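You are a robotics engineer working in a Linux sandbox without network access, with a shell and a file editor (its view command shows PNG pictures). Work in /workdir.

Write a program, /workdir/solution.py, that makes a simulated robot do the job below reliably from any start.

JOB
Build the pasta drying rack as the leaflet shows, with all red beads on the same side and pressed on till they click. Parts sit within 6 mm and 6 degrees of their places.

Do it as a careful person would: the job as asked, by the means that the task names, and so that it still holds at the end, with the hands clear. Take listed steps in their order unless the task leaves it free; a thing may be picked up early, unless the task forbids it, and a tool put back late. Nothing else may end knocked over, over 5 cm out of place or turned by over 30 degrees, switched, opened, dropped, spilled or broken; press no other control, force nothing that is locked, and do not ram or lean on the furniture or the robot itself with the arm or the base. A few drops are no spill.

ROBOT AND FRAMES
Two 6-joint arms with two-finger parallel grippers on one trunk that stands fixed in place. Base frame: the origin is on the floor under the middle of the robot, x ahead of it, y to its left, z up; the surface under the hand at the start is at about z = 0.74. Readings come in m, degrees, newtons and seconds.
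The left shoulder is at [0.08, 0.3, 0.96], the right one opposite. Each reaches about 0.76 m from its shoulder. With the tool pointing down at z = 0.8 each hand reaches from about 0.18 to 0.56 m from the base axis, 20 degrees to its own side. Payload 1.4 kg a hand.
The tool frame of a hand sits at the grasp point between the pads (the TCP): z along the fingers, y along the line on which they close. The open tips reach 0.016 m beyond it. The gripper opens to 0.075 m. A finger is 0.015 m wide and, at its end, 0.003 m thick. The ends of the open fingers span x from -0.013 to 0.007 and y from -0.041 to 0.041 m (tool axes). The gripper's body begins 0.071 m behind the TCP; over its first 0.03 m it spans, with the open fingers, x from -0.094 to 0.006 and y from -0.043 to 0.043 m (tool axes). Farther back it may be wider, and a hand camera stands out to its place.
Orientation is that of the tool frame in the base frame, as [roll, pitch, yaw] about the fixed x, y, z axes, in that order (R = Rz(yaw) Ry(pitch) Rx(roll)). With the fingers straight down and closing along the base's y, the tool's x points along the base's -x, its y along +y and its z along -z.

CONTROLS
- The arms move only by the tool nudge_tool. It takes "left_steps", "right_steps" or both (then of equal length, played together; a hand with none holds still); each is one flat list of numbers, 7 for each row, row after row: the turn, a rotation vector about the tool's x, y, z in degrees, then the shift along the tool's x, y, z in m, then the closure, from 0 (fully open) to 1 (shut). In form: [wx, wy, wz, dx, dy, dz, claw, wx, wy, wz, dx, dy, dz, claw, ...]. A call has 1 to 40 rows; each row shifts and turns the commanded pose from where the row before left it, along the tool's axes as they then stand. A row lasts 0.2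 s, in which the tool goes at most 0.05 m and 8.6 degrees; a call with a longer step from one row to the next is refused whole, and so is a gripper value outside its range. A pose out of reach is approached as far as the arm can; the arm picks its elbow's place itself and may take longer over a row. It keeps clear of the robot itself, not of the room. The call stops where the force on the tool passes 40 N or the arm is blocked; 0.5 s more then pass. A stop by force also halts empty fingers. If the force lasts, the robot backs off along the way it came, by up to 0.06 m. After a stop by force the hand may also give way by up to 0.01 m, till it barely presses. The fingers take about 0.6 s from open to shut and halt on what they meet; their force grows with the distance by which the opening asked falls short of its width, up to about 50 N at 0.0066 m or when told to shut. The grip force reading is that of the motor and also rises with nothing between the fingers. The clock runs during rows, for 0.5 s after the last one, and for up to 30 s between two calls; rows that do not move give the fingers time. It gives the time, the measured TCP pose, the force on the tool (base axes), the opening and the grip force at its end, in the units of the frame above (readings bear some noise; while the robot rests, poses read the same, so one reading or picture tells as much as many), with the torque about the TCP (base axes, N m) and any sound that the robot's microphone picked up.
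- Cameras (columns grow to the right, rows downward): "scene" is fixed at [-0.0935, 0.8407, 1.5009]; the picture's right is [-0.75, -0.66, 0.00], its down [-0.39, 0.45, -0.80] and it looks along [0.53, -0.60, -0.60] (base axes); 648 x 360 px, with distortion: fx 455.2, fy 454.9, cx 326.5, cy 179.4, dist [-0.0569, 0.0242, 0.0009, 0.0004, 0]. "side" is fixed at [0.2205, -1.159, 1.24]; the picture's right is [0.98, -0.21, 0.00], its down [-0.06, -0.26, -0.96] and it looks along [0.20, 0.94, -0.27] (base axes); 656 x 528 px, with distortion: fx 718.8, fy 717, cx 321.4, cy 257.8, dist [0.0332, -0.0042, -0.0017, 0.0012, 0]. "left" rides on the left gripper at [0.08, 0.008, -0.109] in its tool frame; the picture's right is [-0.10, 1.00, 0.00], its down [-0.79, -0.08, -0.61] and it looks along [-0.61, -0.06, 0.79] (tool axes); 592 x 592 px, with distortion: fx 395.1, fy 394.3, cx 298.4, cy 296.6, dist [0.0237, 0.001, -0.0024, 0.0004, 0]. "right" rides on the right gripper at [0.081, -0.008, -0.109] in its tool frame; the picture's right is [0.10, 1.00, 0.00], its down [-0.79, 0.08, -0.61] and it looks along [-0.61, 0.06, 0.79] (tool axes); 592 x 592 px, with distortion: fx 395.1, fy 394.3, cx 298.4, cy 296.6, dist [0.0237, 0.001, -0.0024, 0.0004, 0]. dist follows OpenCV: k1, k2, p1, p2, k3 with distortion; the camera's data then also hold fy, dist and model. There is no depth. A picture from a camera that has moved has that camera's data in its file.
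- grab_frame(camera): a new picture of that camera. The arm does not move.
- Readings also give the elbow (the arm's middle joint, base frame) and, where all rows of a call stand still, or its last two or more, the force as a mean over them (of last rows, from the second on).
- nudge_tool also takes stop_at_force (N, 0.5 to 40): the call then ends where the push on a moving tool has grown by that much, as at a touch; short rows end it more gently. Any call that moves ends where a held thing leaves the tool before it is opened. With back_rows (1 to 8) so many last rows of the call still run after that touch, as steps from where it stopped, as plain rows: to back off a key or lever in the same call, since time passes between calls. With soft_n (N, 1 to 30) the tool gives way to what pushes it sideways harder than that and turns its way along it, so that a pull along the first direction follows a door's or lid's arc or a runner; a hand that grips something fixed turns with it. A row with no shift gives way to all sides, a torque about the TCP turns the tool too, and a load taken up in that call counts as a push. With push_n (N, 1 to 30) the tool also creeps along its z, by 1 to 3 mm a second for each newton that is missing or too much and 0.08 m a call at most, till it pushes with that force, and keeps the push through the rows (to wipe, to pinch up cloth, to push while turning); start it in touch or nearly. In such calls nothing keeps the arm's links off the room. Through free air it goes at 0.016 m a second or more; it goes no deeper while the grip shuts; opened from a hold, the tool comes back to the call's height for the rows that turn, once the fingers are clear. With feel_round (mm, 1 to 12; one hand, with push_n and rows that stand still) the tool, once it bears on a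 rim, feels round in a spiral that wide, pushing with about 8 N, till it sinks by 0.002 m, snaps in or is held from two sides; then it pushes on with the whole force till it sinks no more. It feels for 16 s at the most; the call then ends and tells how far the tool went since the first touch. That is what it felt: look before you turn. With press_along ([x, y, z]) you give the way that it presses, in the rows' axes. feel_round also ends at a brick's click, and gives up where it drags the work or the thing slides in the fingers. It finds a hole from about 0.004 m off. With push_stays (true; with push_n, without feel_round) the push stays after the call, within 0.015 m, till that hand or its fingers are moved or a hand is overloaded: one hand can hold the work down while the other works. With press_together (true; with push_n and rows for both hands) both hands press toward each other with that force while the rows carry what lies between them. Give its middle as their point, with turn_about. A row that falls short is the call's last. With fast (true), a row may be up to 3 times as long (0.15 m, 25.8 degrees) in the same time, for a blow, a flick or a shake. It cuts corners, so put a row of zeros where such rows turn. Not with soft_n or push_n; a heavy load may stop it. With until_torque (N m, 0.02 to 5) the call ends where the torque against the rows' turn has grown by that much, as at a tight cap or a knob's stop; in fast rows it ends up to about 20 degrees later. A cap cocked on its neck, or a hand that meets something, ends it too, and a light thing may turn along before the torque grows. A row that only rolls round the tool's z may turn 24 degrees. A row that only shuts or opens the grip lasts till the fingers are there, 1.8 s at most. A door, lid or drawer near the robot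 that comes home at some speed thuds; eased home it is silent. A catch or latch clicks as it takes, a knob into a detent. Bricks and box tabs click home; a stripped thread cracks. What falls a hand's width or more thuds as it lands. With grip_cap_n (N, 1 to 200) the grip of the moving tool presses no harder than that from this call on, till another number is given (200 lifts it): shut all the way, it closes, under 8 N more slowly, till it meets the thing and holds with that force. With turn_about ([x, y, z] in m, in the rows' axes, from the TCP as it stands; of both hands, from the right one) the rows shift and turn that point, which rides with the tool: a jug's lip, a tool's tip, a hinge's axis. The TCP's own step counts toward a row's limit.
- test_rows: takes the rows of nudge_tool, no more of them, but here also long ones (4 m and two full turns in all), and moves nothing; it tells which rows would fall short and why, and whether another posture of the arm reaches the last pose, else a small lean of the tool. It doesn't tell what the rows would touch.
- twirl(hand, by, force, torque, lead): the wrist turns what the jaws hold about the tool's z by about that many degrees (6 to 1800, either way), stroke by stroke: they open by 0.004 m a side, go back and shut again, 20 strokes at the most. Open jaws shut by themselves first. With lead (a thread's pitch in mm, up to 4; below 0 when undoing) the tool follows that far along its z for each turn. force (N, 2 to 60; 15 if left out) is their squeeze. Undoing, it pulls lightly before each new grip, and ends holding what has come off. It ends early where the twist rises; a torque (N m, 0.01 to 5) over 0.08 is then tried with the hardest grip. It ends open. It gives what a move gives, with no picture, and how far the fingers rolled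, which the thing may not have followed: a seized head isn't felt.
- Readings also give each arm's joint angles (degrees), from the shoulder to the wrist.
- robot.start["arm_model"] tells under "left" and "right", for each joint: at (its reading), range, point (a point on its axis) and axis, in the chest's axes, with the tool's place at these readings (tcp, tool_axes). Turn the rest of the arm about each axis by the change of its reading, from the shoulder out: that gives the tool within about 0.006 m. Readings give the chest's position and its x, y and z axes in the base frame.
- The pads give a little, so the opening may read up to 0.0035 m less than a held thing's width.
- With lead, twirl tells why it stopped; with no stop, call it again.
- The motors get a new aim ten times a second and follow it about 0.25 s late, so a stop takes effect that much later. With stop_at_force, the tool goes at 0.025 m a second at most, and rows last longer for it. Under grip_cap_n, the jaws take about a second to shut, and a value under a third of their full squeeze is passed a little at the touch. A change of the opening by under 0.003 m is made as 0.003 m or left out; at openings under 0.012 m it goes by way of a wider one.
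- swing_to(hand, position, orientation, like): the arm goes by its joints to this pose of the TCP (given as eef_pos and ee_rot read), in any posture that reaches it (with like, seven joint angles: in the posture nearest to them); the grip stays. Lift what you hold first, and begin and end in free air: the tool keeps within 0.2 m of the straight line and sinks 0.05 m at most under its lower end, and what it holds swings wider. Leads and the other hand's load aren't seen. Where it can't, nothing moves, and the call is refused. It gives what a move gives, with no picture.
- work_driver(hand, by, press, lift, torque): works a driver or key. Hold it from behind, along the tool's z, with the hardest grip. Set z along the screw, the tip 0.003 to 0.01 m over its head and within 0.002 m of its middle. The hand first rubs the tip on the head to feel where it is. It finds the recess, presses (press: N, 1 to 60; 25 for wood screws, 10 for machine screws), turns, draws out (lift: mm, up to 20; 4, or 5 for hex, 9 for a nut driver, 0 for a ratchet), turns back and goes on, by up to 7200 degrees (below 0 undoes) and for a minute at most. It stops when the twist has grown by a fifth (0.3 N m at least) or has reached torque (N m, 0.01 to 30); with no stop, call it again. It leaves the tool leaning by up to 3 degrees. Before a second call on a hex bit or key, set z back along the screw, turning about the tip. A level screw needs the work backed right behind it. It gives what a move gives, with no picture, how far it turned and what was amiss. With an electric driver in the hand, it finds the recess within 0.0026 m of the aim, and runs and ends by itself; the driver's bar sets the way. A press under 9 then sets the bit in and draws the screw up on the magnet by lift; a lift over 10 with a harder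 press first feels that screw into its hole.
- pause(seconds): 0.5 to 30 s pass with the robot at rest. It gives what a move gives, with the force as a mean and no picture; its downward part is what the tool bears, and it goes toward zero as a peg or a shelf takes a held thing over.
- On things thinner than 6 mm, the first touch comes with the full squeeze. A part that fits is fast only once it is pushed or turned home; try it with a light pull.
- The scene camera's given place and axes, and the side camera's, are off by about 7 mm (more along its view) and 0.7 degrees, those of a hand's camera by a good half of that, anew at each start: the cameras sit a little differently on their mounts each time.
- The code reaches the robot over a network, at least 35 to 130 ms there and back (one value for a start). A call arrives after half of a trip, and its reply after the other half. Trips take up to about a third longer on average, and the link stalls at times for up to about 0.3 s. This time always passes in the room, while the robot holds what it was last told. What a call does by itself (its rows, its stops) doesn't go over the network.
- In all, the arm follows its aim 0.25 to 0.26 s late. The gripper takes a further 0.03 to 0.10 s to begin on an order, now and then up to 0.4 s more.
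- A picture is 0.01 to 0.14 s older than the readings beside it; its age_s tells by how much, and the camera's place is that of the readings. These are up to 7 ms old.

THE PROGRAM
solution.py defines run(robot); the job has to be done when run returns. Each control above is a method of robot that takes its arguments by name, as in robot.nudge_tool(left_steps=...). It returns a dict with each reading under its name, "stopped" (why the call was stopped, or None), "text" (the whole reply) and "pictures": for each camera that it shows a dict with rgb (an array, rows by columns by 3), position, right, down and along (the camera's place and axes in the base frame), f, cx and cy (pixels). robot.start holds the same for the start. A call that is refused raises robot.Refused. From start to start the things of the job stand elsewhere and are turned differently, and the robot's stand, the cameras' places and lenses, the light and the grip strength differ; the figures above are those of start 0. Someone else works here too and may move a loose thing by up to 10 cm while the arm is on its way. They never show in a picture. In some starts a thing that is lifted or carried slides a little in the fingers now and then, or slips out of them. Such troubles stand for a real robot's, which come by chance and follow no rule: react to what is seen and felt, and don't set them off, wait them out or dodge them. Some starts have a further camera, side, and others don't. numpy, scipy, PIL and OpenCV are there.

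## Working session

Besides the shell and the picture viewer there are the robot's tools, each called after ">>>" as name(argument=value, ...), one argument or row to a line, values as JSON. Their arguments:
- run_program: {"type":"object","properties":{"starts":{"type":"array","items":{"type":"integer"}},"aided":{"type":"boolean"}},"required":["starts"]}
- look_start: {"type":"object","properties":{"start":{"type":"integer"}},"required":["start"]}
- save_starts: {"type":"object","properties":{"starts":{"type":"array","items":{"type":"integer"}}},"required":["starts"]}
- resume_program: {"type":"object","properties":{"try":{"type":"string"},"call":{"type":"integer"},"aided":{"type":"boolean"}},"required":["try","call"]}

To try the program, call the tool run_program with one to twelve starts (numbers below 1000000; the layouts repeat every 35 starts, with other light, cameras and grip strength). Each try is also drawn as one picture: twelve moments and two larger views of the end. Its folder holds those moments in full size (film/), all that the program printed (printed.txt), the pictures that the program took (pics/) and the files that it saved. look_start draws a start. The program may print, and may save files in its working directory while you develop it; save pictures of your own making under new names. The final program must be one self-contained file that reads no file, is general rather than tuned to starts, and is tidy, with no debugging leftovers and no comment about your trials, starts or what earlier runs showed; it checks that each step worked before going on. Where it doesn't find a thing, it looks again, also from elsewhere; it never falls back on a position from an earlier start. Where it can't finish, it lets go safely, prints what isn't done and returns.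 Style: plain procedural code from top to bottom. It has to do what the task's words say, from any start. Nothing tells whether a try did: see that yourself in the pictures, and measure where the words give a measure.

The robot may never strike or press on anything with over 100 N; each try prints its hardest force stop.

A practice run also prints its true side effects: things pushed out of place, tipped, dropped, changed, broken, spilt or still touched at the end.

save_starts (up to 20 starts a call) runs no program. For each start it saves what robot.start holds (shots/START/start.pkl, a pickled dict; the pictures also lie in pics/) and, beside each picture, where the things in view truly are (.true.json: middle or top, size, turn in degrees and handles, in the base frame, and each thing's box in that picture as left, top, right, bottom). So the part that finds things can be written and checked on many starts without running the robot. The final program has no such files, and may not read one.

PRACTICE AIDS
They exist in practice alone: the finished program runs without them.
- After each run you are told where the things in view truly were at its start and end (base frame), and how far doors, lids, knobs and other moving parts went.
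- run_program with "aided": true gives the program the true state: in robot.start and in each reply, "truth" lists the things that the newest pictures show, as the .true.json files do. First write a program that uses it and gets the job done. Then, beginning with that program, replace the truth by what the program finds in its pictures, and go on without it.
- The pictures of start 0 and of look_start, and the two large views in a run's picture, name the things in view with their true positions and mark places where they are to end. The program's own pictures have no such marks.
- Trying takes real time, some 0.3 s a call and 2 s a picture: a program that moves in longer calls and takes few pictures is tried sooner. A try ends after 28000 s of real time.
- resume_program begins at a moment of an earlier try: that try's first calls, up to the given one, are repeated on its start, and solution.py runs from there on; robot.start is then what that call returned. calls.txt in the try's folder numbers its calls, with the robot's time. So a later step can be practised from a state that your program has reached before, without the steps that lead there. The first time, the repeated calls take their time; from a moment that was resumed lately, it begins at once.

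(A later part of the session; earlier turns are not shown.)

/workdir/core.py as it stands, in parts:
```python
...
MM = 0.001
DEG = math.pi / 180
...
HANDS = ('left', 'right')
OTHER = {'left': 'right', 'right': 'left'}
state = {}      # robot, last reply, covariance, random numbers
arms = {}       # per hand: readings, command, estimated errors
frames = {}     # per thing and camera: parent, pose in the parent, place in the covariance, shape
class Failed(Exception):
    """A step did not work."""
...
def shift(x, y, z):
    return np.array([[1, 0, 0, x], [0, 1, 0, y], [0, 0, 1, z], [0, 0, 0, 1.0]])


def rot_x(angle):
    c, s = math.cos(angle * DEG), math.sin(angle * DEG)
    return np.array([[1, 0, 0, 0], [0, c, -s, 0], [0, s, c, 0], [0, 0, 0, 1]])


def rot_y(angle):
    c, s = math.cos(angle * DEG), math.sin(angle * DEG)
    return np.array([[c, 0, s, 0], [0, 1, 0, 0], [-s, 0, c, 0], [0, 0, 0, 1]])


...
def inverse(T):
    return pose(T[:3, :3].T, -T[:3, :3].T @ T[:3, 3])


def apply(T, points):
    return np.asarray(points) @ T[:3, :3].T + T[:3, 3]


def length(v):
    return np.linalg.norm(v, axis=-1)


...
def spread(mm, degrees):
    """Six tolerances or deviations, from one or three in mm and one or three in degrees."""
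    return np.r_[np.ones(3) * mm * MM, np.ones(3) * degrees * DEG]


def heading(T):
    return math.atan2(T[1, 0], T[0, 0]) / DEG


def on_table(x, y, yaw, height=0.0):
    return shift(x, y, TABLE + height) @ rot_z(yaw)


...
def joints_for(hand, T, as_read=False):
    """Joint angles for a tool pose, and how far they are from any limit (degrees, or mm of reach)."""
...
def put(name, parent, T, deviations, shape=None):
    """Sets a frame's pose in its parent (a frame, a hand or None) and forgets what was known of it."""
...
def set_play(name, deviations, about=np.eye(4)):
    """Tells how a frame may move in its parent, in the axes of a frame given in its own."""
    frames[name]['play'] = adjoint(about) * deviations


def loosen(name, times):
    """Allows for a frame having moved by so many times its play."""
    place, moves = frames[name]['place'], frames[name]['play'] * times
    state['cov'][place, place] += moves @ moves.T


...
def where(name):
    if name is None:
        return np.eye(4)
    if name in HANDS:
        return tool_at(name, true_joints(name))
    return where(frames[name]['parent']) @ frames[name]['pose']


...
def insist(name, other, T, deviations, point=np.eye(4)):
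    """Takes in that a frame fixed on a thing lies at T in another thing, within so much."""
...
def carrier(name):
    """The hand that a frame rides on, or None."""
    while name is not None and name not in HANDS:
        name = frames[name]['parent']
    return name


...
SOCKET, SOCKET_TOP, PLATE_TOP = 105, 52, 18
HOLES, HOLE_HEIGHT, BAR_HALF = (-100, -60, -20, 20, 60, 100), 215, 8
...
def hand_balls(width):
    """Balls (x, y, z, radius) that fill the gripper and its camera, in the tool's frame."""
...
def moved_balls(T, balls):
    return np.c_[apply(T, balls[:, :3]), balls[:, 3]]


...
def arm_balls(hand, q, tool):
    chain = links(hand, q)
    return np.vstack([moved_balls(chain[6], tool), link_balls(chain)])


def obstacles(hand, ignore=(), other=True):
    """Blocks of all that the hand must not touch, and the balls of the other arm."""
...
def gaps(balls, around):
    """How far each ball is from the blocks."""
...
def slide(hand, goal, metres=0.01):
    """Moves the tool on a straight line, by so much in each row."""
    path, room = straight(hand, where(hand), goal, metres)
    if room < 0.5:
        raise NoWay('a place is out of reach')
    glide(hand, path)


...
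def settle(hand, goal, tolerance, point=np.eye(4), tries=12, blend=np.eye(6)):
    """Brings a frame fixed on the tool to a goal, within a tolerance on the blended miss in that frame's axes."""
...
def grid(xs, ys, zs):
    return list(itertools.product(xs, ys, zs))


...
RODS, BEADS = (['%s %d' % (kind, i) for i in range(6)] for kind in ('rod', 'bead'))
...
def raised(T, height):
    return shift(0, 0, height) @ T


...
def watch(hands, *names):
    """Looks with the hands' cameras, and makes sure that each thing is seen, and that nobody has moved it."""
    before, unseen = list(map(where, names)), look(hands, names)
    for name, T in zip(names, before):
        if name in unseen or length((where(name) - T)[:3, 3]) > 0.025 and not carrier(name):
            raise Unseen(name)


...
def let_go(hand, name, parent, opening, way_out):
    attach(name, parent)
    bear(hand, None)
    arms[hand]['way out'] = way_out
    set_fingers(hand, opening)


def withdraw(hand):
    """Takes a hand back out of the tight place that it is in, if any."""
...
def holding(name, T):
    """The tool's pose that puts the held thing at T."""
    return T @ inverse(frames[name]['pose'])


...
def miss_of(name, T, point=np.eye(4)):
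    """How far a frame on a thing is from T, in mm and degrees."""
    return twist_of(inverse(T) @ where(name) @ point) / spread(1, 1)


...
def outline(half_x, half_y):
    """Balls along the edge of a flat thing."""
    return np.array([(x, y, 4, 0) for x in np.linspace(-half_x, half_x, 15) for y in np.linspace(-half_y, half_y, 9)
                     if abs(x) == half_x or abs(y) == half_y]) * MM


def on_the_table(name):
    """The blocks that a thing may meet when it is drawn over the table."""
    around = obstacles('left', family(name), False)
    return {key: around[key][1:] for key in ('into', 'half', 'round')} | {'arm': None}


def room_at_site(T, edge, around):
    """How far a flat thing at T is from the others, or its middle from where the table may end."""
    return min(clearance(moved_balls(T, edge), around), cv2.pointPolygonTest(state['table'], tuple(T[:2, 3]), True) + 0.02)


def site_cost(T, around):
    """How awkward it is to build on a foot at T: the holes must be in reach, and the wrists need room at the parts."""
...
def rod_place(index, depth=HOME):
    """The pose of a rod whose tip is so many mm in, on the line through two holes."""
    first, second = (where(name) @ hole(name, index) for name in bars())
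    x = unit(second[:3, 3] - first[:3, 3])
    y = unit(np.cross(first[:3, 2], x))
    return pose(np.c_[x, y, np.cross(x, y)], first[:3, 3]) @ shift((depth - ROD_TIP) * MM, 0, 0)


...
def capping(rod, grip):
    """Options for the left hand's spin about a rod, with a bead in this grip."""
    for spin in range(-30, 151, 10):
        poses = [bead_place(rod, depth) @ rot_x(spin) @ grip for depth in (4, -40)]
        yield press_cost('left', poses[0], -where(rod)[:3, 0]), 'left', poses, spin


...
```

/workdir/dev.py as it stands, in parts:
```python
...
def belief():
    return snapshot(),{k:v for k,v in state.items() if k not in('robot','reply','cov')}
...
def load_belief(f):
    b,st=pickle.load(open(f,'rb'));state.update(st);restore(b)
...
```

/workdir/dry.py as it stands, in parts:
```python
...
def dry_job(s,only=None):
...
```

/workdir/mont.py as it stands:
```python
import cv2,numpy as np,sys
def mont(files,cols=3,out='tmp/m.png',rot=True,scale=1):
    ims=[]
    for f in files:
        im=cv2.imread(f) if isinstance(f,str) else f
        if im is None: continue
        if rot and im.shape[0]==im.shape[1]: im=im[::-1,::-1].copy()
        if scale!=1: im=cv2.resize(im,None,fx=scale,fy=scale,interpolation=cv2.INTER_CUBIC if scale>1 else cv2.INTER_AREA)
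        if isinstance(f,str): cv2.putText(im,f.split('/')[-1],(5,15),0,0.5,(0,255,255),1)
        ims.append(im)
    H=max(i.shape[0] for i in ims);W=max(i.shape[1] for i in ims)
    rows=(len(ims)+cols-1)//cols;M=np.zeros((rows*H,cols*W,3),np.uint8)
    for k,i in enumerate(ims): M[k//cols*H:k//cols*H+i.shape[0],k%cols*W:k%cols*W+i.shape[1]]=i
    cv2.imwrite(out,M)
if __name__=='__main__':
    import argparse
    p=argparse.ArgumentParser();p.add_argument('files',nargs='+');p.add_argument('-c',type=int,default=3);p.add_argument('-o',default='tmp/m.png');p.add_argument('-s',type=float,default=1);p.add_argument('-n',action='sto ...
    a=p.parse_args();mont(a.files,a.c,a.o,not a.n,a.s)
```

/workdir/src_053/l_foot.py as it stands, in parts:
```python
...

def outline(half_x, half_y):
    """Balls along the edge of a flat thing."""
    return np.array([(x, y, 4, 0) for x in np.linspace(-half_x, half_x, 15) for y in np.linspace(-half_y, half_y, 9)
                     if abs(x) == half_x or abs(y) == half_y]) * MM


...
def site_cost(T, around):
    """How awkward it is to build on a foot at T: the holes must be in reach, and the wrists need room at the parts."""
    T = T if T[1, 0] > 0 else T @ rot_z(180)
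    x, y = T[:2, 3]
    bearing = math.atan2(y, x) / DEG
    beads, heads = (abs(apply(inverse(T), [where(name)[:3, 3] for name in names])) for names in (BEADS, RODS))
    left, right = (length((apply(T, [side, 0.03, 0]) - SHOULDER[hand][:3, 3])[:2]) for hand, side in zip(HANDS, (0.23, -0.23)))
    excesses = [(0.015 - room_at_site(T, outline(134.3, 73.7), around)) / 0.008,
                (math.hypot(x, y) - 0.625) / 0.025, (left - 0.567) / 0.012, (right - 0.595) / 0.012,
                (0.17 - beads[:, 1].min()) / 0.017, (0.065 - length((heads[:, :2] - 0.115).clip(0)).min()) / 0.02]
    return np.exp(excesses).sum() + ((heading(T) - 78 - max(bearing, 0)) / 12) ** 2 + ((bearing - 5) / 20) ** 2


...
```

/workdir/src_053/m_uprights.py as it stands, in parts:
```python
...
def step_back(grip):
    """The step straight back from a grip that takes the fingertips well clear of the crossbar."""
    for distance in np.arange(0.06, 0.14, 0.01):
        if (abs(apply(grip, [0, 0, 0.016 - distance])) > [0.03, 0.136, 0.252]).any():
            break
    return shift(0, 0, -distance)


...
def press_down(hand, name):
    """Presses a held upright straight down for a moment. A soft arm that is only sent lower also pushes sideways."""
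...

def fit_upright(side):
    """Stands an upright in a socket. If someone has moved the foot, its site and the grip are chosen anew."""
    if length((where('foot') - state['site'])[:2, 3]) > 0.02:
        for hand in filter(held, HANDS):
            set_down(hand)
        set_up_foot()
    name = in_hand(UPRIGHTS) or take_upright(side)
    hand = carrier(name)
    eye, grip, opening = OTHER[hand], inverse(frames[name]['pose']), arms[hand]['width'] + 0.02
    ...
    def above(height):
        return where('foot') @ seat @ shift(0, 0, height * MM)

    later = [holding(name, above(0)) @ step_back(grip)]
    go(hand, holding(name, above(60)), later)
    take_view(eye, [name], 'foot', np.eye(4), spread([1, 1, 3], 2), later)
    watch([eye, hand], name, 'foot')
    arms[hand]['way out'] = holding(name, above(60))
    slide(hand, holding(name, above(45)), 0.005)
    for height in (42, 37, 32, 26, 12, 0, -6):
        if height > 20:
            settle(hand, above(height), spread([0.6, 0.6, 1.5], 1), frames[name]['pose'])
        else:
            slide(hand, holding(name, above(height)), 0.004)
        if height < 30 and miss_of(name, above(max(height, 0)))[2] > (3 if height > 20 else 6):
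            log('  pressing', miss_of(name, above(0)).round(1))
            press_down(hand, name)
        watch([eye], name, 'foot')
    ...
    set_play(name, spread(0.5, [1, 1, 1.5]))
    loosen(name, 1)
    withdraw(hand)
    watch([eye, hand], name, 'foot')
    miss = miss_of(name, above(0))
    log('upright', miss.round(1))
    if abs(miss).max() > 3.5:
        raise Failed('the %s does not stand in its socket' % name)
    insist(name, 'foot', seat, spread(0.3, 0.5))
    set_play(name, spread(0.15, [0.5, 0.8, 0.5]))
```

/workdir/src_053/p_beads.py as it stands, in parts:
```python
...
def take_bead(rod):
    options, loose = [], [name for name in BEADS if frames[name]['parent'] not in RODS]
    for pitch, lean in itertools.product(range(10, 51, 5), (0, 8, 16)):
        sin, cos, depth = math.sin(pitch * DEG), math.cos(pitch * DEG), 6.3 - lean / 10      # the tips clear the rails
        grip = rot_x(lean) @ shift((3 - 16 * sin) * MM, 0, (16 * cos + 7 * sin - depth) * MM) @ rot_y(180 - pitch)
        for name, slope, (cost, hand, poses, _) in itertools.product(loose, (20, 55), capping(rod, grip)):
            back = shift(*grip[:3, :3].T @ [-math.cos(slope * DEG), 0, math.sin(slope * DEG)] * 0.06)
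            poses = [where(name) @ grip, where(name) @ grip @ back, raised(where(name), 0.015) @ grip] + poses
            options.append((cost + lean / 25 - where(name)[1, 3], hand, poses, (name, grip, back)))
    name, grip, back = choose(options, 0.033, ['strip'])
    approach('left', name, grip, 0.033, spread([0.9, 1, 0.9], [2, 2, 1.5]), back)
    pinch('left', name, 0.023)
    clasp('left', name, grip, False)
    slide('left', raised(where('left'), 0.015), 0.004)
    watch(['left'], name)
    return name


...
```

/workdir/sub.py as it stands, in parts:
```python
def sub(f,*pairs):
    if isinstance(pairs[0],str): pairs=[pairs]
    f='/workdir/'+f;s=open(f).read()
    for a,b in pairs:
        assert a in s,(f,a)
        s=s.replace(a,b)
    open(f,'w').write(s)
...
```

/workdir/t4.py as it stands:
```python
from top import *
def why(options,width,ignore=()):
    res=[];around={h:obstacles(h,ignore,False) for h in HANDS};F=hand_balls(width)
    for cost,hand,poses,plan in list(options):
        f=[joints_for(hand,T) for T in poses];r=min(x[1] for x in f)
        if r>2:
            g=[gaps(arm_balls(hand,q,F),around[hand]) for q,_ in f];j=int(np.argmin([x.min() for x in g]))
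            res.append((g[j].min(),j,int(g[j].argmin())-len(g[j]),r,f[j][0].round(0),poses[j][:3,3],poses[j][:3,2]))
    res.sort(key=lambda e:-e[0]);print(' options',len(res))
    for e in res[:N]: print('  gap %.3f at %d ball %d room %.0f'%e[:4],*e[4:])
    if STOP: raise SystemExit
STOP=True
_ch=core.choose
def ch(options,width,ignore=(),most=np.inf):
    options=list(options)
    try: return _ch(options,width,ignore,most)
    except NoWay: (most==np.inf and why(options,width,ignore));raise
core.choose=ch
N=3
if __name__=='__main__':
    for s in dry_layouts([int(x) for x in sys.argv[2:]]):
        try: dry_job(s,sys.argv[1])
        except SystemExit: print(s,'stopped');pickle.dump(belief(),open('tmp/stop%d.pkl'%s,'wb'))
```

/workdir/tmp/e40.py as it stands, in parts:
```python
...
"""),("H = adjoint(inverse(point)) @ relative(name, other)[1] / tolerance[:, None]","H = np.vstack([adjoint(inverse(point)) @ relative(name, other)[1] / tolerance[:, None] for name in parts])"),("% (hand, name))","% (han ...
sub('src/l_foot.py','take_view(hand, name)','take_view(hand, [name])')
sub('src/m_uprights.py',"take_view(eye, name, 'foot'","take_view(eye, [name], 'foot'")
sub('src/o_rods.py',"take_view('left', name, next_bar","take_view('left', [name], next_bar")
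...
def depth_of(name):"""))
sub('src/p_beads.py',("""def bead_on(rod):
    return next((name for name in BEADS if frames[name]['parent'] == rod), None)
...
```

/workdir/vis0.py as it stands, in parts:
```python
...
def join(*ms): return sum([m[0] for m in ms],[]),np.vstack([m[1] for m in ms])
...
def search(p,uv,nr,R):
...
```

View /workdir/tmp/m.png

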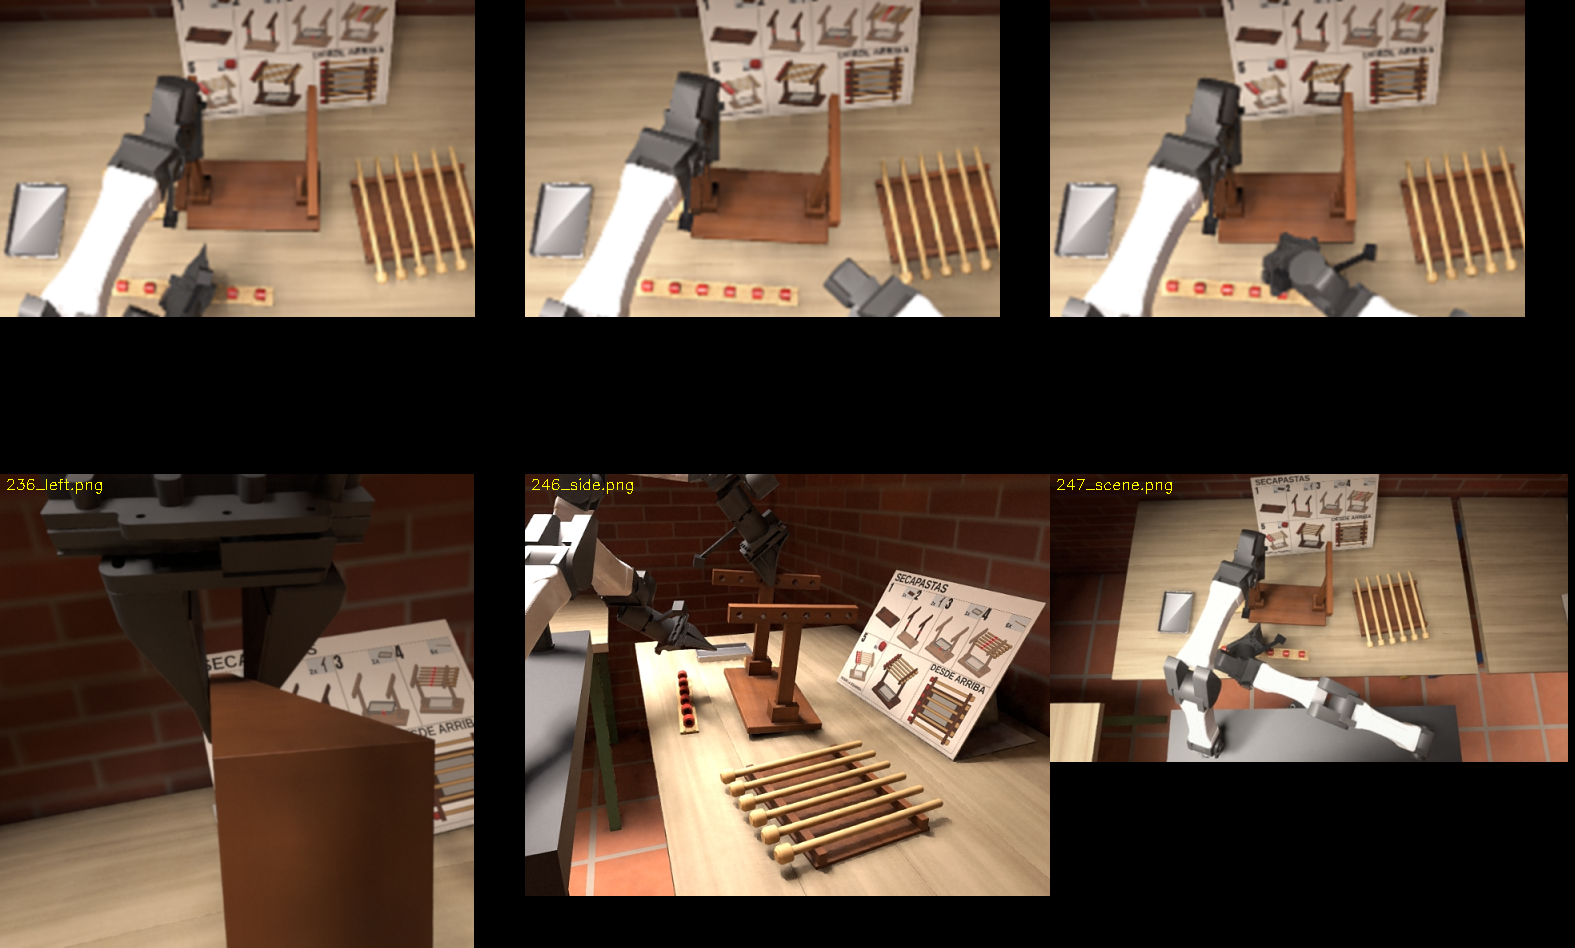

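View /workdir/tmp/m2.png

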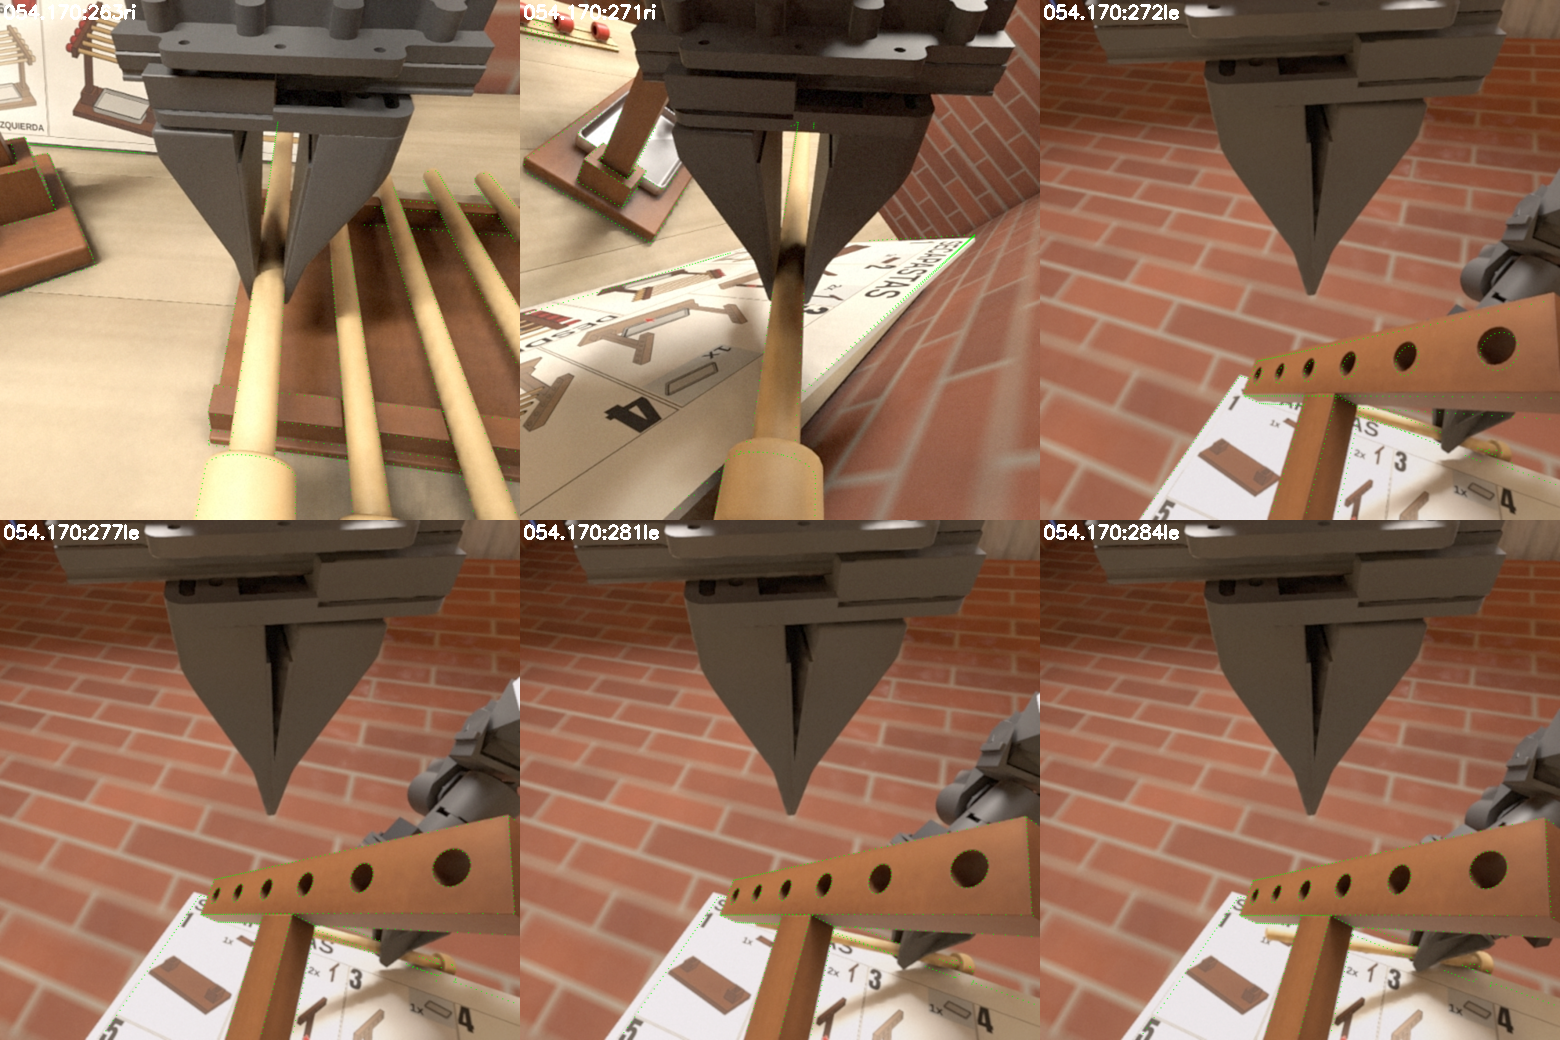

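```bash
cd /workdir && cat top.py | head -30; cat > t23.py <<'E'
from t4 import *
import t4
def from_ck(f):
    load_belief('runs/'+f);state['reply']={'left_ft_force':0,'right_ft_force':0}
if __name__=='__main__':
    from_ck(sys.argv[1]);print({h:arms[h]['errors'][:6].round(1) for h in HANDS});print('leaflet',where('stand')[:3,3],heading(where('stand')))
    t4.N=6
    try: dry_job(sys.argv[1],sys.argv[2])
    except SystemExit: print('stopped');pickle.dump(belief(),open('tmp/stop.pkl','wb'))
E
time python t23.py 054_start169/ck_165.pkl RB 2>&1 | tail -12
```

```text
from dry import *
def top(title='',S=330):
    im=np.full((int(.85*S),int(1.35*S),3),255,np.uint8)
    px=lambda p:(int((.75-p[1])*S),int((.95-p[0])*S))
    for x in np.arange(.2,.95,.1): cv2.line(im,px((x,.75)),px((x,-.6)),(230,230,230))
    for y in np.arange(-.5,.75,.1): cv2.line(im,px((.1,y)),px((.95,y)),(230,230,230) if abs(y)>.01 else (180,180,180))
    for n in things():
        col={'r':(0,140,200),'b':(0,0,255),'t':(200,100,0),'u':(0,120,0)}.get(n[0],(60,60,60))
        for part in solids(frames[n]['shape']):
            P=apply(where(n),part['middle']+part['half']*np.array(list(itertools.product((-1,1),repeat=3))))
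            cv2.polylines(im,[cv2.convexHull(np.array([px(p) for p in P]))],True,col,1)
    for y in(.3,-.3): cv2.circle(im,px((.1,y)),4,(0,0,0),-1)
    cv2.putText(im,str(title),(5,18),0,.6,(0,0,0),2);return im
def tops(ims,cols=3):
    while len(ims)%cols: ims.append(ims[0]*0+255)
    cv2.imwrite('tmp/m.png',np.vstack([np.hstack(ims[i:i+cols]) for i in range(0,len(ims),cols)]))
if __name__=='__main__': tops([top(s) for s in dry_layouts([int(x) for x in sys.argv[1:]])])
{'left': array([ 0.4, -0.1,  0.1,  5.8, -1.1, -1.6]), 'right': array([ 0. , -0.1, -0.1,  2.7, -0.6, -1.1])}
leaflet [0.75 0.06 0.74] 9.651303698820112
054_start169/ck_165.pkl R1 R0 R0 R0 R0 R0 B4 B4 B4 B3 B3 B6 120s
real	1m59.864s
user	1m59.010s
sys	0m0.039s
```

```bash
cd /workdir && cat > t24.py <<'E'
from t23 import *
from_ck('054_start169/ck_165.pkl')
print(where('foot')[:3,3],heading(where('foot')))
F=hand_balls(.033);A=obstacles('left',['strip'],False);A2=obstacles('left',['strip','holder'],False)
for name in BEADS[:2]:
  print(name,where(name)[:3,3],heading(where(name)))
  for pitch,lean in itertools.product(range(0,61,10),(-8,0,8,16)):
    sin, cos, depth = math.sin(pitch * DEG), math.cos(pitch * DEG), 6.3 - lean / 10
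    grip = rot_x(lean) @ shift((3 - 16 * sin) * MM, 0, (16 * cos + 7 * sin - depth) * MM) @ rot_y(180 - pitch)
    o=[]
    for slope in (20,55):
        back = shift(*grip[:3, :3].T @ [-math.cos(slope * DEG), 0, math.sin(slope * DEG)] * 0.06)
        o.append(where(name)@grip@back)
    P=[where(name)@grip]+o+[raised(where(name),.015)@grip]
    f=[joints_for('left',T) for T in P]
    if name==BEADS[0]: print(pitch,lean,f[0][0].round(),[round(x[1],1) for x in f],[round(gaps(arm_balls('left',x[0],F),A).min()*1000) for x in f])
E
python t24.py
```

```text
[0.59 0.14 0.74] 88.40702141676164
bead 0 [0.41 0.39 0.76] -96.24398310019274
0 -8 [  6.  35. 111.  42.   1. 102.] [np.float64(14.4), np.float64(5.7), np.float64(9.0), np.float64(14.4)] [6, 27, 34, 5]
0 0 [  7.  29. 121.  30.  -0. 103.] [np.float64(13.4), np.float64(4.1), np.float64(7.6), np.float64(13.4)] [6, 30, 37, 8]
0 8 [  8.  24. 130.  19.  -2. 104.] [np.float64(12.5), np.float64(2.7), np.float64(6.3), np.float64(12.5)] [6, 28, 35, 6]
0 16 [  9.  20. 139.   6.  -5. 105.] [np.float64(11.8), np.float64(1.4), np.float64(5.3), np.float64(11.8)] [6, 27, 34, 5]
10 -8 [ 11.  36. 107.  47.  -8. 107.] [np.float64(9.2), np.float64(1.1), np.float64(4.1), np.float64(9.2)] [6, 27, 36, 5]
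10 0 [ 12.  30. 117.  36. -10. 109.] [np.float64(7.7), np.float64(-1.1), np.float64(2.1), np.float64(7.7)] [6, 30, 39, 8]
10 8 [ 14.  25. 126.  25. -12. 110.] [np.float64(6.2), np.float64(-3.2), np.float64(0.2), np.float64(6.2)] [6, 29, 38, 6]
10 16 [ 15.  21. 135.  13. -15. 112.] [np.float64(4.9), np.float64(-5.2), np.float64(-1.5), np.float64(4.9)] [6, 27, 36, 5]
20 -8 [ 16.  39. 102.  54. -16. 113.] [np.float64(3.6), np.float64(-4.0), np.float64(-1.2), np.float64(3.6)] [6, 27, 38, 5]
20 0 [ 17.  33. 112.  43. -19. 115.] [np.float64(1.4), np.float64(-6.9), np.float64(-3.9), np.float64(1.4)] [6, 30, 41, 8]
20 8 [ 19.  28. 121.  33. -22. 117.] [np.float64(-0.8), np.float64(-9.9), np.float64(-6.6), np.float64(-0.8)] [6, 29, 40, 6]
20 16 [ 21.  24. 129.  23. -25. 119.] [np.float64(-2.9), np.float64(-12.7), np.float64(-9.1), np.float64(-3.0)] [6, 27, 38, 5]
30 -8 [ 20.  44.  96.  61. -23. 119.] [np.float64(-2.5), np.float64(-9.6), np.float64(-7.0), np.float64(-2.5)] [6, 27, 40, 6]
30 0 [ 22.  38. 105.  52. -26. 122.] [np.float64(-5.6), np.float64(-13.4), np.float64(-10.6), np.float64(-5.6)] [6, 30, 43, 8]
30 8 [ 24.  33. 114.  43. -30. 125.] [np.float64(-8.7), np.float64(-17.3), np.float64(-14.2), np.float64(-8.8)] [6, 29, 42, 6]
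30 16 [ 26.  30. 122.  34. -34. 128.] [np.float64(-11.9), np.float64(-21.2), np.float64(-17.9), np.float64(-12.0)] [6, 27, 40, 5]
40 -8 [ 24.  50.  89.  71. -30. 126.] [np.float64(-9.4), np.float64(-15.8), np.float64(-13.5), np.float64(-9.4)] [6, 27, 40, 6]
40 0 [ 26.  45.  97.  63. -33. 130.] [np.float64(-13.4), np.float64(-20.5), np.float64(-18.0), np.float64(-13.4)] [6, 31, 43, 8]
40 8 [ 28.  40. 105.  55. -36. 134.] [np.float64(-17.7), np.float64(-25.5), np.float64(-22.7), np.float64(-17.7)] [6, 29, 41, 6]
40 16 [ 30.  37. 112.  47. -40. 139.] [np.float64(-22.2), np.float64(-30.7), np.float64(-27.7), np.float64(-22.2)] [6, 27, 40, 5]
50 -8 [ 28.  57.  80.  81. -36. 133.] [np.float64(-17.1), np.float64(-22.7), np.float64(-20.7), np.float64(-17.1)] [6, 28, 40, 6]
50 0 [ 30.  53.  88.  75. -39. 139.] [np.float64(-22.2), np.float64(-28.4), np.float64(-26.2), np.float64(-22.2)] [6, 31, 43, 8]
50 8 [ 32.  49.  95.  68. -42. 144.] [np.float64(-27.7), np.float64(-34.4), np.float64(-32.0), np.float64(-27.7)] [6, 29, 41, 6]
50 16 [ 34.  46. 101.  63. -45. 150.] [np.float64(-33.6), np.float64(-40.9), np.float64(-38.3), np.float64(-33.6)] [6, 28, 40, 5]
60 -8 [ 31.  66.  70.  94. -41. 142.] [np.float64(-25.6), np.float64(-30.2), np.float64(-28.6), np.float64(-25.7)] [-15, 5, 34, 0]
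60 0 [ 32.  62.  78.  88. -43. 148.] [np.float64(-31.9), np.float64(-36.8), np.float64(-35.1), np.float64(-31.9)] [-15, 6, 35, 0]
60 8 [ 34.  59.  84.  84. -45. 155.] [np.float64(-38.6), np.float64(-43.8), np.float64(-42.0), np.float64(-38.6)] [-14, 7, 35, 1]
60 16 [ 36.  57.  89.  80. -47. 162.] [np.float64(-45.8), np.float64(-51.3), np.float64(-49.4), np.float64(-45.8)] [-13, 8, 36, 2]
bead 1 [0.4  0.33 0.76] -97.44429124287502
```

```bash
cd /workdir && cat > t25.py <<'E'
from t23 import *
def build_rods():
    for i in range(6):
        n=RODS[i];frames[n].update(hole=i,bars=2);put(n,'foot',inverse(where('foot'))@rod_place(i),spread(1,1))
def cost(name,rod,pitches,leans,slopes):
    options=[]
    for pitch, lean in itertools.product(pitches,leans):
        sin, cos, depth = math.sin(pitch * DEG), math.cos(pitch * DEG), 6.3 - abs(lean) / 10
        grip = rot_x(lean) @ shift((3 - 16 * sin) * MM, 0, (16 * cos + 7 * sin - depth) * MM) @ rot_y(180 - pitch)
        for slope, (c, hand, poses, spin) in itertools.product(slopes, capping(rod, grip)):
            back = shift(*grip[:3, :3].T @ [-math.cos(slope * DEG), 0, math.sin(slope * DEG)] * 0.06)
            poses = [where(name) @ grip, where(name) @ grip @ back, raised(where(name), 0.015) @ grip] + poses
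            options.append((c + abs(lean) / 25, hand, poses, (pitch,lean,slope,spin)))
    LOG.clear()
    try: p=t4._ch(options,.033,['strip']);return '%.1f %s'%(LOG[-1][1],p)
    except NoWay: return '-'
if __name__=='__main__':
  from_ck('054_start169/ck_165.pkl');build_rods()
  for o in ((range(10,51,5),(0,8,16),(20,55)),(range(10,51,5),(-16,-8,0,8,16),(20,55,80))):
    for b in (0,1,3,5): print(b,' | '.join(cost(BEADS[b],RODS[i],*o) for i in (0,3,5)))
E
time python t25.py
```

```text
0 - | 9.1 (10, 0, 55, 10) | 6.5 (10, 0, 55, 50)
1 - | 4.6 (15, 0, 55, 20) | 2.9 (10, 0, 55, 50)
3 4.5 (35, 8, 55, 30) | 3.5 (25, 16, 55, 10) | 3.0 (15, 16, 55, 40)
5 4.1 (35, 8, 55, 30) | 3.1 (25, 8, 55, 20) | 2.6 (15, 8, 55, 50)
0 7.3 (15, -16, 80, 50) | 5.0 (10, -16, 80, 30) | 3.8 (10, -8, 80, 60)
1 5.6 (20, -16, 80, 50) | 4.0 (15, 0, 80, 20) | 2.7 (10, 0, 80, 50)
3 4.4 (35, 8, 80, 30) | 3.5 (25, 16, 80, 10) | 2.8 (10, 8, 80, 40)
5 4.0 (35, 8, 80, 30) | 3.1 (25, 8, 80, 20) | 2.6 (25, 8, 80, 60)
real	0m23.453s
user	0m21.090s
sys	0m2.084s
```

```bash
cd /workdir && grep -E "caught|not go down|not stand" runs/04[0-9]*/out.txt runs/05*/out.txt | cut -c1-140; echo; grep -E -A3 "pressing" runs/04[0-9]*/out.txt runs/05*/out.txt | grep -v look | cut -c6-100 | head -50; python - <<'E'
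import glob,re,numpy as np
H={}
for f in glob.glob('/workdir/runs/04[4-9]*/out.txt')+glob.glob('/workdir/runs/05*/out.txt'):
    on=False
    for l in open(f):
        if 'STEP' in l: on='fit_upright' in l
        m=re.match(r'\d+\s+(12|0|-6|upright) \[(.*)\]',l)
        if on and m: H.setdefault(m[1],[]).append(float(m[2].split()[2]))
for k,v in H.items(): print(k,len(v),np.percentile(v,[0,5,50,95,100]).round(1),np.sort(v)[-6:])
E
```

```text
runs/040_start65/out.txt:129 TROUBLE the upright 0 is caught on its socket
runs/040_start65/out.txt:170 TROUBLE the upright 0 is caught on its socket
runs/040_start65/out.txt:212 TROUBLE the upright 0 is caught on its socket
runs/040_start65/out.txt:212 FAILED the upright 0 is caught on its socket ['attempt', 'attempt', 'fit_upright']
runs/048_start115/out.txt:143 TROUBLE the upright 1 is caught on its socket
runs/050_start143/out.txt:234 caught the arm was stopped: left hand out of reach, approached as far as the arm can

048_start115/out.txt:141   pressing [-0.5 -3.1 11.9 -1.1  0.1 -0.4]
048_start115/out.txt-143   0 [ 0.2 -1.5 11.4 -0.9 -0.  -0.4]
048_start115/out.txt-143 TROUBLE the upright 1 is caught on its socket

048_start115/out.txt:172   pressing [ 0.  -3.9  6.3 -0.7  0.  -0.1]
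048_start115/out.txt-174   0 [ 0.6 -2.1  5.  -0.4 -0.  -0.2]

049_start141/out.txt:67   pressing [ 0.3  0.9  6.7  0.4 -0.3  0.4]
049_start141/out.txt-69   wide upright 0 1 0.61 0.83
049_start141/out.txt-69   0 [-2.1 -0.6  2.7  0.4  0.   1.9]
12 99 [ 6.7  7.9 10.4 13.6 15.1] [13.6 13.9 14.2 14.3 14.9 15.1]
0 99 [-1.2 -0.4  0.9  4.3 11.4] [ 4.3  4.4  4.5  4.8  5.  11.4]
-6 98 [-2.2 -2.  -0.3  0.9  3.9] [0.9 1.  1.6 1.9 2.3 3.9]
upright 98 [-2.3 -1.3  0.   1.4  2.6] [1.4 1.6 1.8 2.3 2.3 2.6]
```

```bash
cd /workdir && python - <<'E'
from sub import *
sub('src/p_beads.py','''itertools.product(range(10, 51, 5), (0, 8, 16)):
        sin, cos, depth = math.sin(pitch * DEG), math.cos(pitch * DEG), 6.3 - lean / 10      # the tips clear the rails''','''itertools.product(range(10, 51, 5), range(-16, 17, 8)):
        sin, cos, depth = math.sin(pitch * DEG), math.cos(pitch * DEG), 6.3 - abs(lean) / 10      # the tips clear the rails''')
sub('src/p_beads.py','itertools.product(loose, (20, 55), capping(rod, grip))','itertools.product(loose, (20, 55, 80), capping(rod, grip))')
sub('src/p_beads.py','(cost + lean / 25 - where','(cost + abs(lean) / 25 - where')
t=open('src/m_uprights.py').read()
a=t.index("    for height in (42, 37, 32, 26, 12, 0, -6):");b=t.index("    insist(name, 'foot', seat")
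t=t[:a]+'''    lower_upright(name, above, (42, 37, 32, 26, 12))
    with contextlib.suppress(Failed):       # from here it sinks home by itself, while it may jam if it is pulled out
        lower_upright(name, above, (0, -6))
    let_go(hand, name, 'foot', opening, where(hand) @ step_back(grip))
    set_play(name, spread([0.5, 0.5, max(1, miss_of(name, above(0))[2])], [1, 1, 1.5]))
    loosen(name, 1)
    withdraw(hand)
    watch([eye, hand], name, 'foot')
    miss = miss_of(name, above(0))
    log('upright', miss.round(1))
    if (abs(miss) > [3.5, 3.5, 5, 3.5, 3.5, 3.5]).any():
        raise Failed('the %s does not stand in its socket' % name)
'''+t[b:]
t=t.replace('''def fit_upright(side):''','''def lower_upright(name, above, heights):
    """Lowers a held upright to one height over its seat after the other, while the other hand's camera watches."""
    hand = carrier(name)
    for height in heights:
        if height > 20:
            settle(hand, above(height), spread([0.6, 0.6, 1.5], 1), frames[name]['pose'])
        else:
            slide(hand, holding(name, above(height)), 0.004)
        if height < 30 and miss_of(name, above(max(height, 0)))[2] > (3 if height > 20 else 6):
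            log('  pressing', miss_of(name, above(0)).round(1))
            press_down(hand, name)
        watch([OTHER[hand]], name, 'foot')
        log(' ', height, miss_of(name, above(0)).round(1))
        if miss_of(name, above(max(height, 0)))[2] > 9:
            raise Failed('the %s is caught on its socket' % name)


def fit_upright(side):''')
open('src/m_uprights.py','w').write(t)
E
./build.sh; cat > t26.py <<'E'
from t23 import *
import glob,re
def cks():
    out={}
    for f in sorted(glob.glob('runs/04[4-9]_*/out.txt')+glob.glob('runs/05[14]_*/out.txt')):
        m=re.search(r'^(\d+) CK step 0',open(f).read(),re.M)
        if m: out[int(f.split('start')[1].split('/')[0])%35]=f[5:-7]+'ck_%s.pkl'%m[1]
    return dict(sorted(out.items()))
RUN=np.array([(x,y,233,12) for x in range(-410,-120,20) for y in (-100,100)])*MM
if __name__=='__main__':
  C=cks();print(list(C))
  for l,f in C.items():
    from_ck(f);around,now=on_the_table('foot'),where('foot')
    sites=[on_table(*s) for s in grid(np.arange(0.46, 0.7, 0.02), np.arange(-0.3, 0.3, 0.02), range(68, 100, 5))]
    T=min(sites,key=lambda T:site_cost(T,around)+length((T-now)[:2,3])*2)
    print(l,'(%.2f %.2f %d) gap %.0f'%(*T[:2,3],heading(T),gaps(moved_balls(T,RUN),around).min()*1000),end='; ')
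E
python t26.py
```

```text
[0, 1, 2, 3, 4, 5, 6, 7, 8, 9, 10, 11, 12, 13, 14, 15, 16, 17, 19, 20, 21, 22, 23, 24, 25, 26, 28, 29, 30, 31, 32, 33]
0 (0.58 0.08 83) gap 192; 1 (0.58 0.02 83) gap 154; 2 (0.58 0.08 88) gap 189; 3 (0.58 0.04 83) gap 191; 4 (0.54 0.10 88) gap 155; 5 (0.60 0.10 88) gap 180; 6 (0.54 0.06 88) gap 161; 7 (0.60 0.10 88) gap 171; 8 (0.64 0.04 98) gap 138; 9 (0.52 0.10 88) gap 136; 10 (0.56 0.12 88) gap 183; 11 (0.58 0.12 88) gap 105; 12 (0.52 -0.06 78) gap 135; 13 (0.60 0.08 88) gap 169; 14 (0.58 0.00 78) gap 186; 15 (0.56 -0.04 78) gap 187; 16 (0.60 -0.04 83) gap 186; 17 (0.56 -0.06 78) gap 187; 19 (0.58 0.04 83) gap 187; 20 (0.60 0.06 88) gap 192; 21 (0.56 0.00 83) gap 187; 22 (0.58 0.00 83) gap 115; 23 (0.60 0.10 88) gap 177; 24 (0.60 0.06 88) gap 185; 25 (0.54 0.04 83) gap 120; 26 (0.58 0.04 83) gap 175; 28 (0.56 0.08 83) gap 134; 29 (0.60 0.14 88) gap 156; 30 (0.52 -0.22 78) gap -11; 31 (0.64 0.00 88) gap 127; 32 (0.58 0.04 88) gap 137; 33 (0.56 0.04 83) gap 186; 
```

```bash
cd /workdir && cat > t27.py <<'E'
from t26 import *
from_ck('054_start170/ck_15.pkl');around,now=on_the_table('foot'),where('foot')
print({h:arms[h]['errors'][:6].round(1) for h in HANDS});print('leaflet',where('stand')[:3,3],heading(where('stand')))
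im=top('30',600);px=lambda p:(int((.75-p[1])*600),int((.95-p[0])*600))
cv2.polylines(im,[np.array([px(p[0]) for p in state['table']])],True,(255,0,255),1)
cv2.line(im,px(apply(where('leaflet'),[0,-.21,.268])),px(apply(where('leaflet'),[0,.21,.268])),(255,0,0),2)
cv2.imwrite('tmp/m.png',im)
R=[]
for s in grid(np.arange(0.42, 0.7, 0.01), np.arange(-0.3, 0.3, 0.01), range(48, 100, 5)):
    T=on_table(*s);r=room_at_site(T,outline(134.3,73.7),around)
    if r>0.003: R.append((s[2],site_cost(T,around),s[0],s[1],r,gaps(moved_balls(T,RUN),around).min()))
for h in range(48,100,5):
    for g in (0.0,0.02,0.04):
        c=[x for x in R if x[0]==h and x[5]>g]
        if c: print(h,'cost %.1f (%.2f %.2f) room %.3f gap %.3f'%min(c)[1:],end=' | ')
    print()
E
python t27.py
```

```text
{'left': array([ 0. , -0. ,  0. ,  0.4, -0.6, -5.1]), 'right': array([ 0.7, -0. , -0. ,  0. , -2.2,  0.1])}
leaflet [ 0.55 -0.43  0.74] -47.10091888124721
48 cost 18.3 (0.42 -0.20) room 0.043 gap 0.061 | 48 cost 18.3 (0.42 -0.20) room 0.043 gap 0.061 | 48 cost 18.3 (0.42 -0.20) room 0.043 gap 0.061 | 
53 cost 13.8 (0.45 -0.19) room 0.042 gap 0.061 | 53 cost 13.8 (0.45 -0.19) room 0.042 gap 0.061 | 53 cost 13.8 (0.45 -0.19) room 0.042 gap 0.061 | 
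58 cost 10.0 (0.47 -0.19) room 0.036 gap 0.067 | 58 cost 10.0 (0.47 -0.19) room 0.036 gap 0.067 | 58 cost 10.0 (0.47 -0.19) room 0.036 gap 0.067 | 
63 cost 7.4 (0.48 -0.20) room 0.038 gap 0.091 | 63 cost 7.4 (0.48 -0.20) room 0.038 gap 0.091 | 63 cost 7.4 (0.48 -0.20) room 0.038 gap 0.091 | 
68 cost 5.5 (0.50 -0.20) room 0.027 gap 0.047 | 68 cost 5.5 (0.50 -0.20) room 0.027 gap 0.047 | 68 cost 5.5 (0.50 -0.20) room 0.027 gap 0.047 | 
73 cost 4.4 (0.51 -0.21) room 0.032 gap 0.011 | 73 cost 5.3 (0.51 -0.19) room 0.014 gap 0.023 | 73 cost 11.2 (0.49 -0.18) room 0.009 gap 0.042 | 
78 cost 7.6 (0.51 -0.19) room 0.010 gap 0.001 | 78 cost 30.4 (0.48 -0.18) room 0.005 gap 0.025 | 
83 cost 59.5 (0.48 -0.18) room 0.004 gap 0.005 | 
```

View /workdir/tmp/m.png

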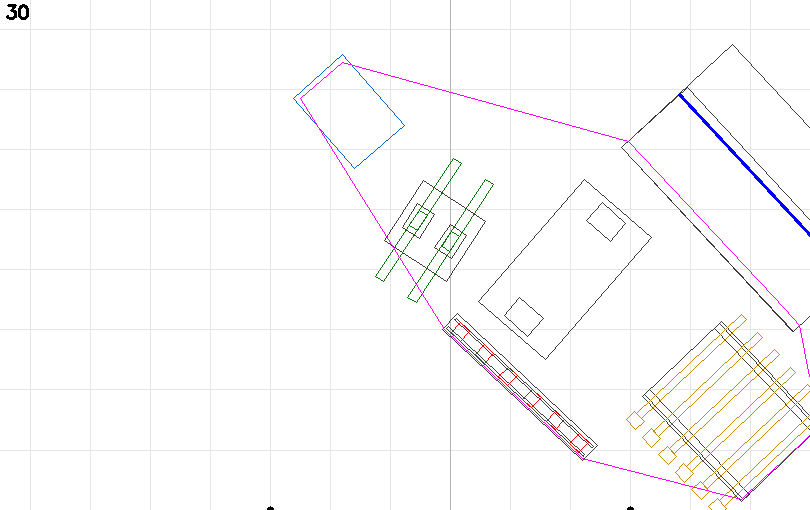

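```bash
cd /workdir && cat > t28.py <<'E'
from t26 import *
t4.STOP=False;t4.N=0
for a in sys.argv[1:]:
    x,y,h=map(float,a.split(','))
    from_ck('054_start170/ck_15.pkl');frames['foot']['pose']=on_table(x,y,h);state['site']=where('foot')
    dry_job(a,'UTRB')
E
(timeout 560 python t28.py 0.50,-0.20,68 > tmp/a.txt 2>&1 &) ; timeout 560 python t28.py 0.48,-0.20,63 > tmp/b.txt 2>&1; sleep 20; cat tmp/a.txt tmp/b.txt | cut -c1-400
```

```text
0.50,-0.20,68 U2 U1 T4.0/10.1/4.3/2.2[24] R3h R4h R4h R5h R5h R5h B5 B4 B4 B4 B4 B3 180s
0.48,-0.20,63 U2 U1 T4.0/9.2/3.5/2.2[24] R3h R4h R4h R5h R5h R5h B5 B4 B5 B4 B4 B4 211s
```

```bash
cd /workdir && python - <<'E'
from sub import *
sub('src/l_foot.py','''def outline(half_x, half_y):''','''RUN_UP = np.array(grid(range(-410, -120, 40), (-100, 100), [PLATE_TOP + HOLE_HEIGHT])) * MM     # where rods are held out


def outline(half_x, half_y):''')
sub('src/l_foot.py','''    excesses = [(0.015 - room_at_site(T, outline(134.3, 73.7), around)) / 0.008,
''','''    excesses = [(0.015 - room_at_site(T, outline(134.3, 73.7), around)) / 0.008,
                (0.03 - gaps(np.c_[apply(T, RUN_UP), [0.012] * len(RUN_UP)], around).min()) / 0.012,
''')
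sub('src/l_foot.py','range(68, 100, 5)','range(58, 100, 5)')
sub('src/l_foot.py','the holes must be in reach, and the wrists need room at the parts.','the holes must be in reach, and rods and wrists need room.')
E
./build.sh; grep -n -B4 -A6 swing runs/053_start171/calls.txt | cut -d- -f2- | cut -d: -f2- | tr '\n' ';'; echo; ls runs/053_start171/film; ls runs/053_start171/pics | grep png | wc -l;  ls runs/053_start171/pics | grep png | tail -3; grep -c grab runs/053_start171/calls.txt
```

```text
39 111.6 s nudge_tool;40 112.8 s nudge_tool;41 114.4 s nudge_tool;42 117.1 s nudge_tool;43 118.0 s swing_to;44 118.8 s swing_to;45 135.4 s nudge_tool;46 147.6 s nudge_tool;47 153.2 s nudge_tool;48 153.3 s grab_frame;49 153.4 s grab_frame;50 155.0 s nudge_tool;
00_0s.png
01_71s.png
02_135s.png
03_228s.png
04_382s.png
05_543s.png
06_835s.png
07_1099s.png
08_1366s.png
09_1692s.png
10_1983s.png
11_2349s.png
420
993_right.png
996_left.png
998_left.png
416
```

```bash
cd /workdir && sed -n 15,48p runs/053_start171/calls.txt | awk '{printf "%s:%s:%s ", $1,$2,substr($4,1,1)}'; ls runs/053_start171/pics | grep png | sort -n | sed -n 8,24p | tr '\n' ' '; cd runs/053_start171; P=$(ls pics | grep png | sort -n | sed -n 13,19p | sed 's/^/pics\//'); python ../../mont.py film/01_71s.png film/02_135s.png $P -c 3 -s 0.8 -o /workdir/tmp/m.png
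```

```text
15:54.9:n 16:62.0:n 17:70.6:n 18:73.0:n 19:73.1:g 20:75.0:n 21:75.1:g 22:77.2:n 23:77.3:g 24:79.0:n 25:80.7:n 26:82.0:n 27:83.7:n 28:85.9:n 29:87.2:g 30:101.4:n 31:102.5:n 32:102.5:g 33:104.8:n 34:104.9:g 35:107.6:n 36:108.8:n 37:110.2:n 38:110.3:g 39:111.6:n 40:112.8:n 41:114.4:n 42:117.1:n 43:118.0:s 44:118.8:s 45:135.4:n 46:147.6:n 47:153.2:n 48:153.3:g 014_left.png 017_left.png 019_left.png 027_right.png 029_right.png 032_right.png 039_right.png 043_right.png 045_right.png 050_right.png 063_left.png 064_right.png 069_left.png 071_left.png 074_left.png 089_left.png 091_left.png 
```

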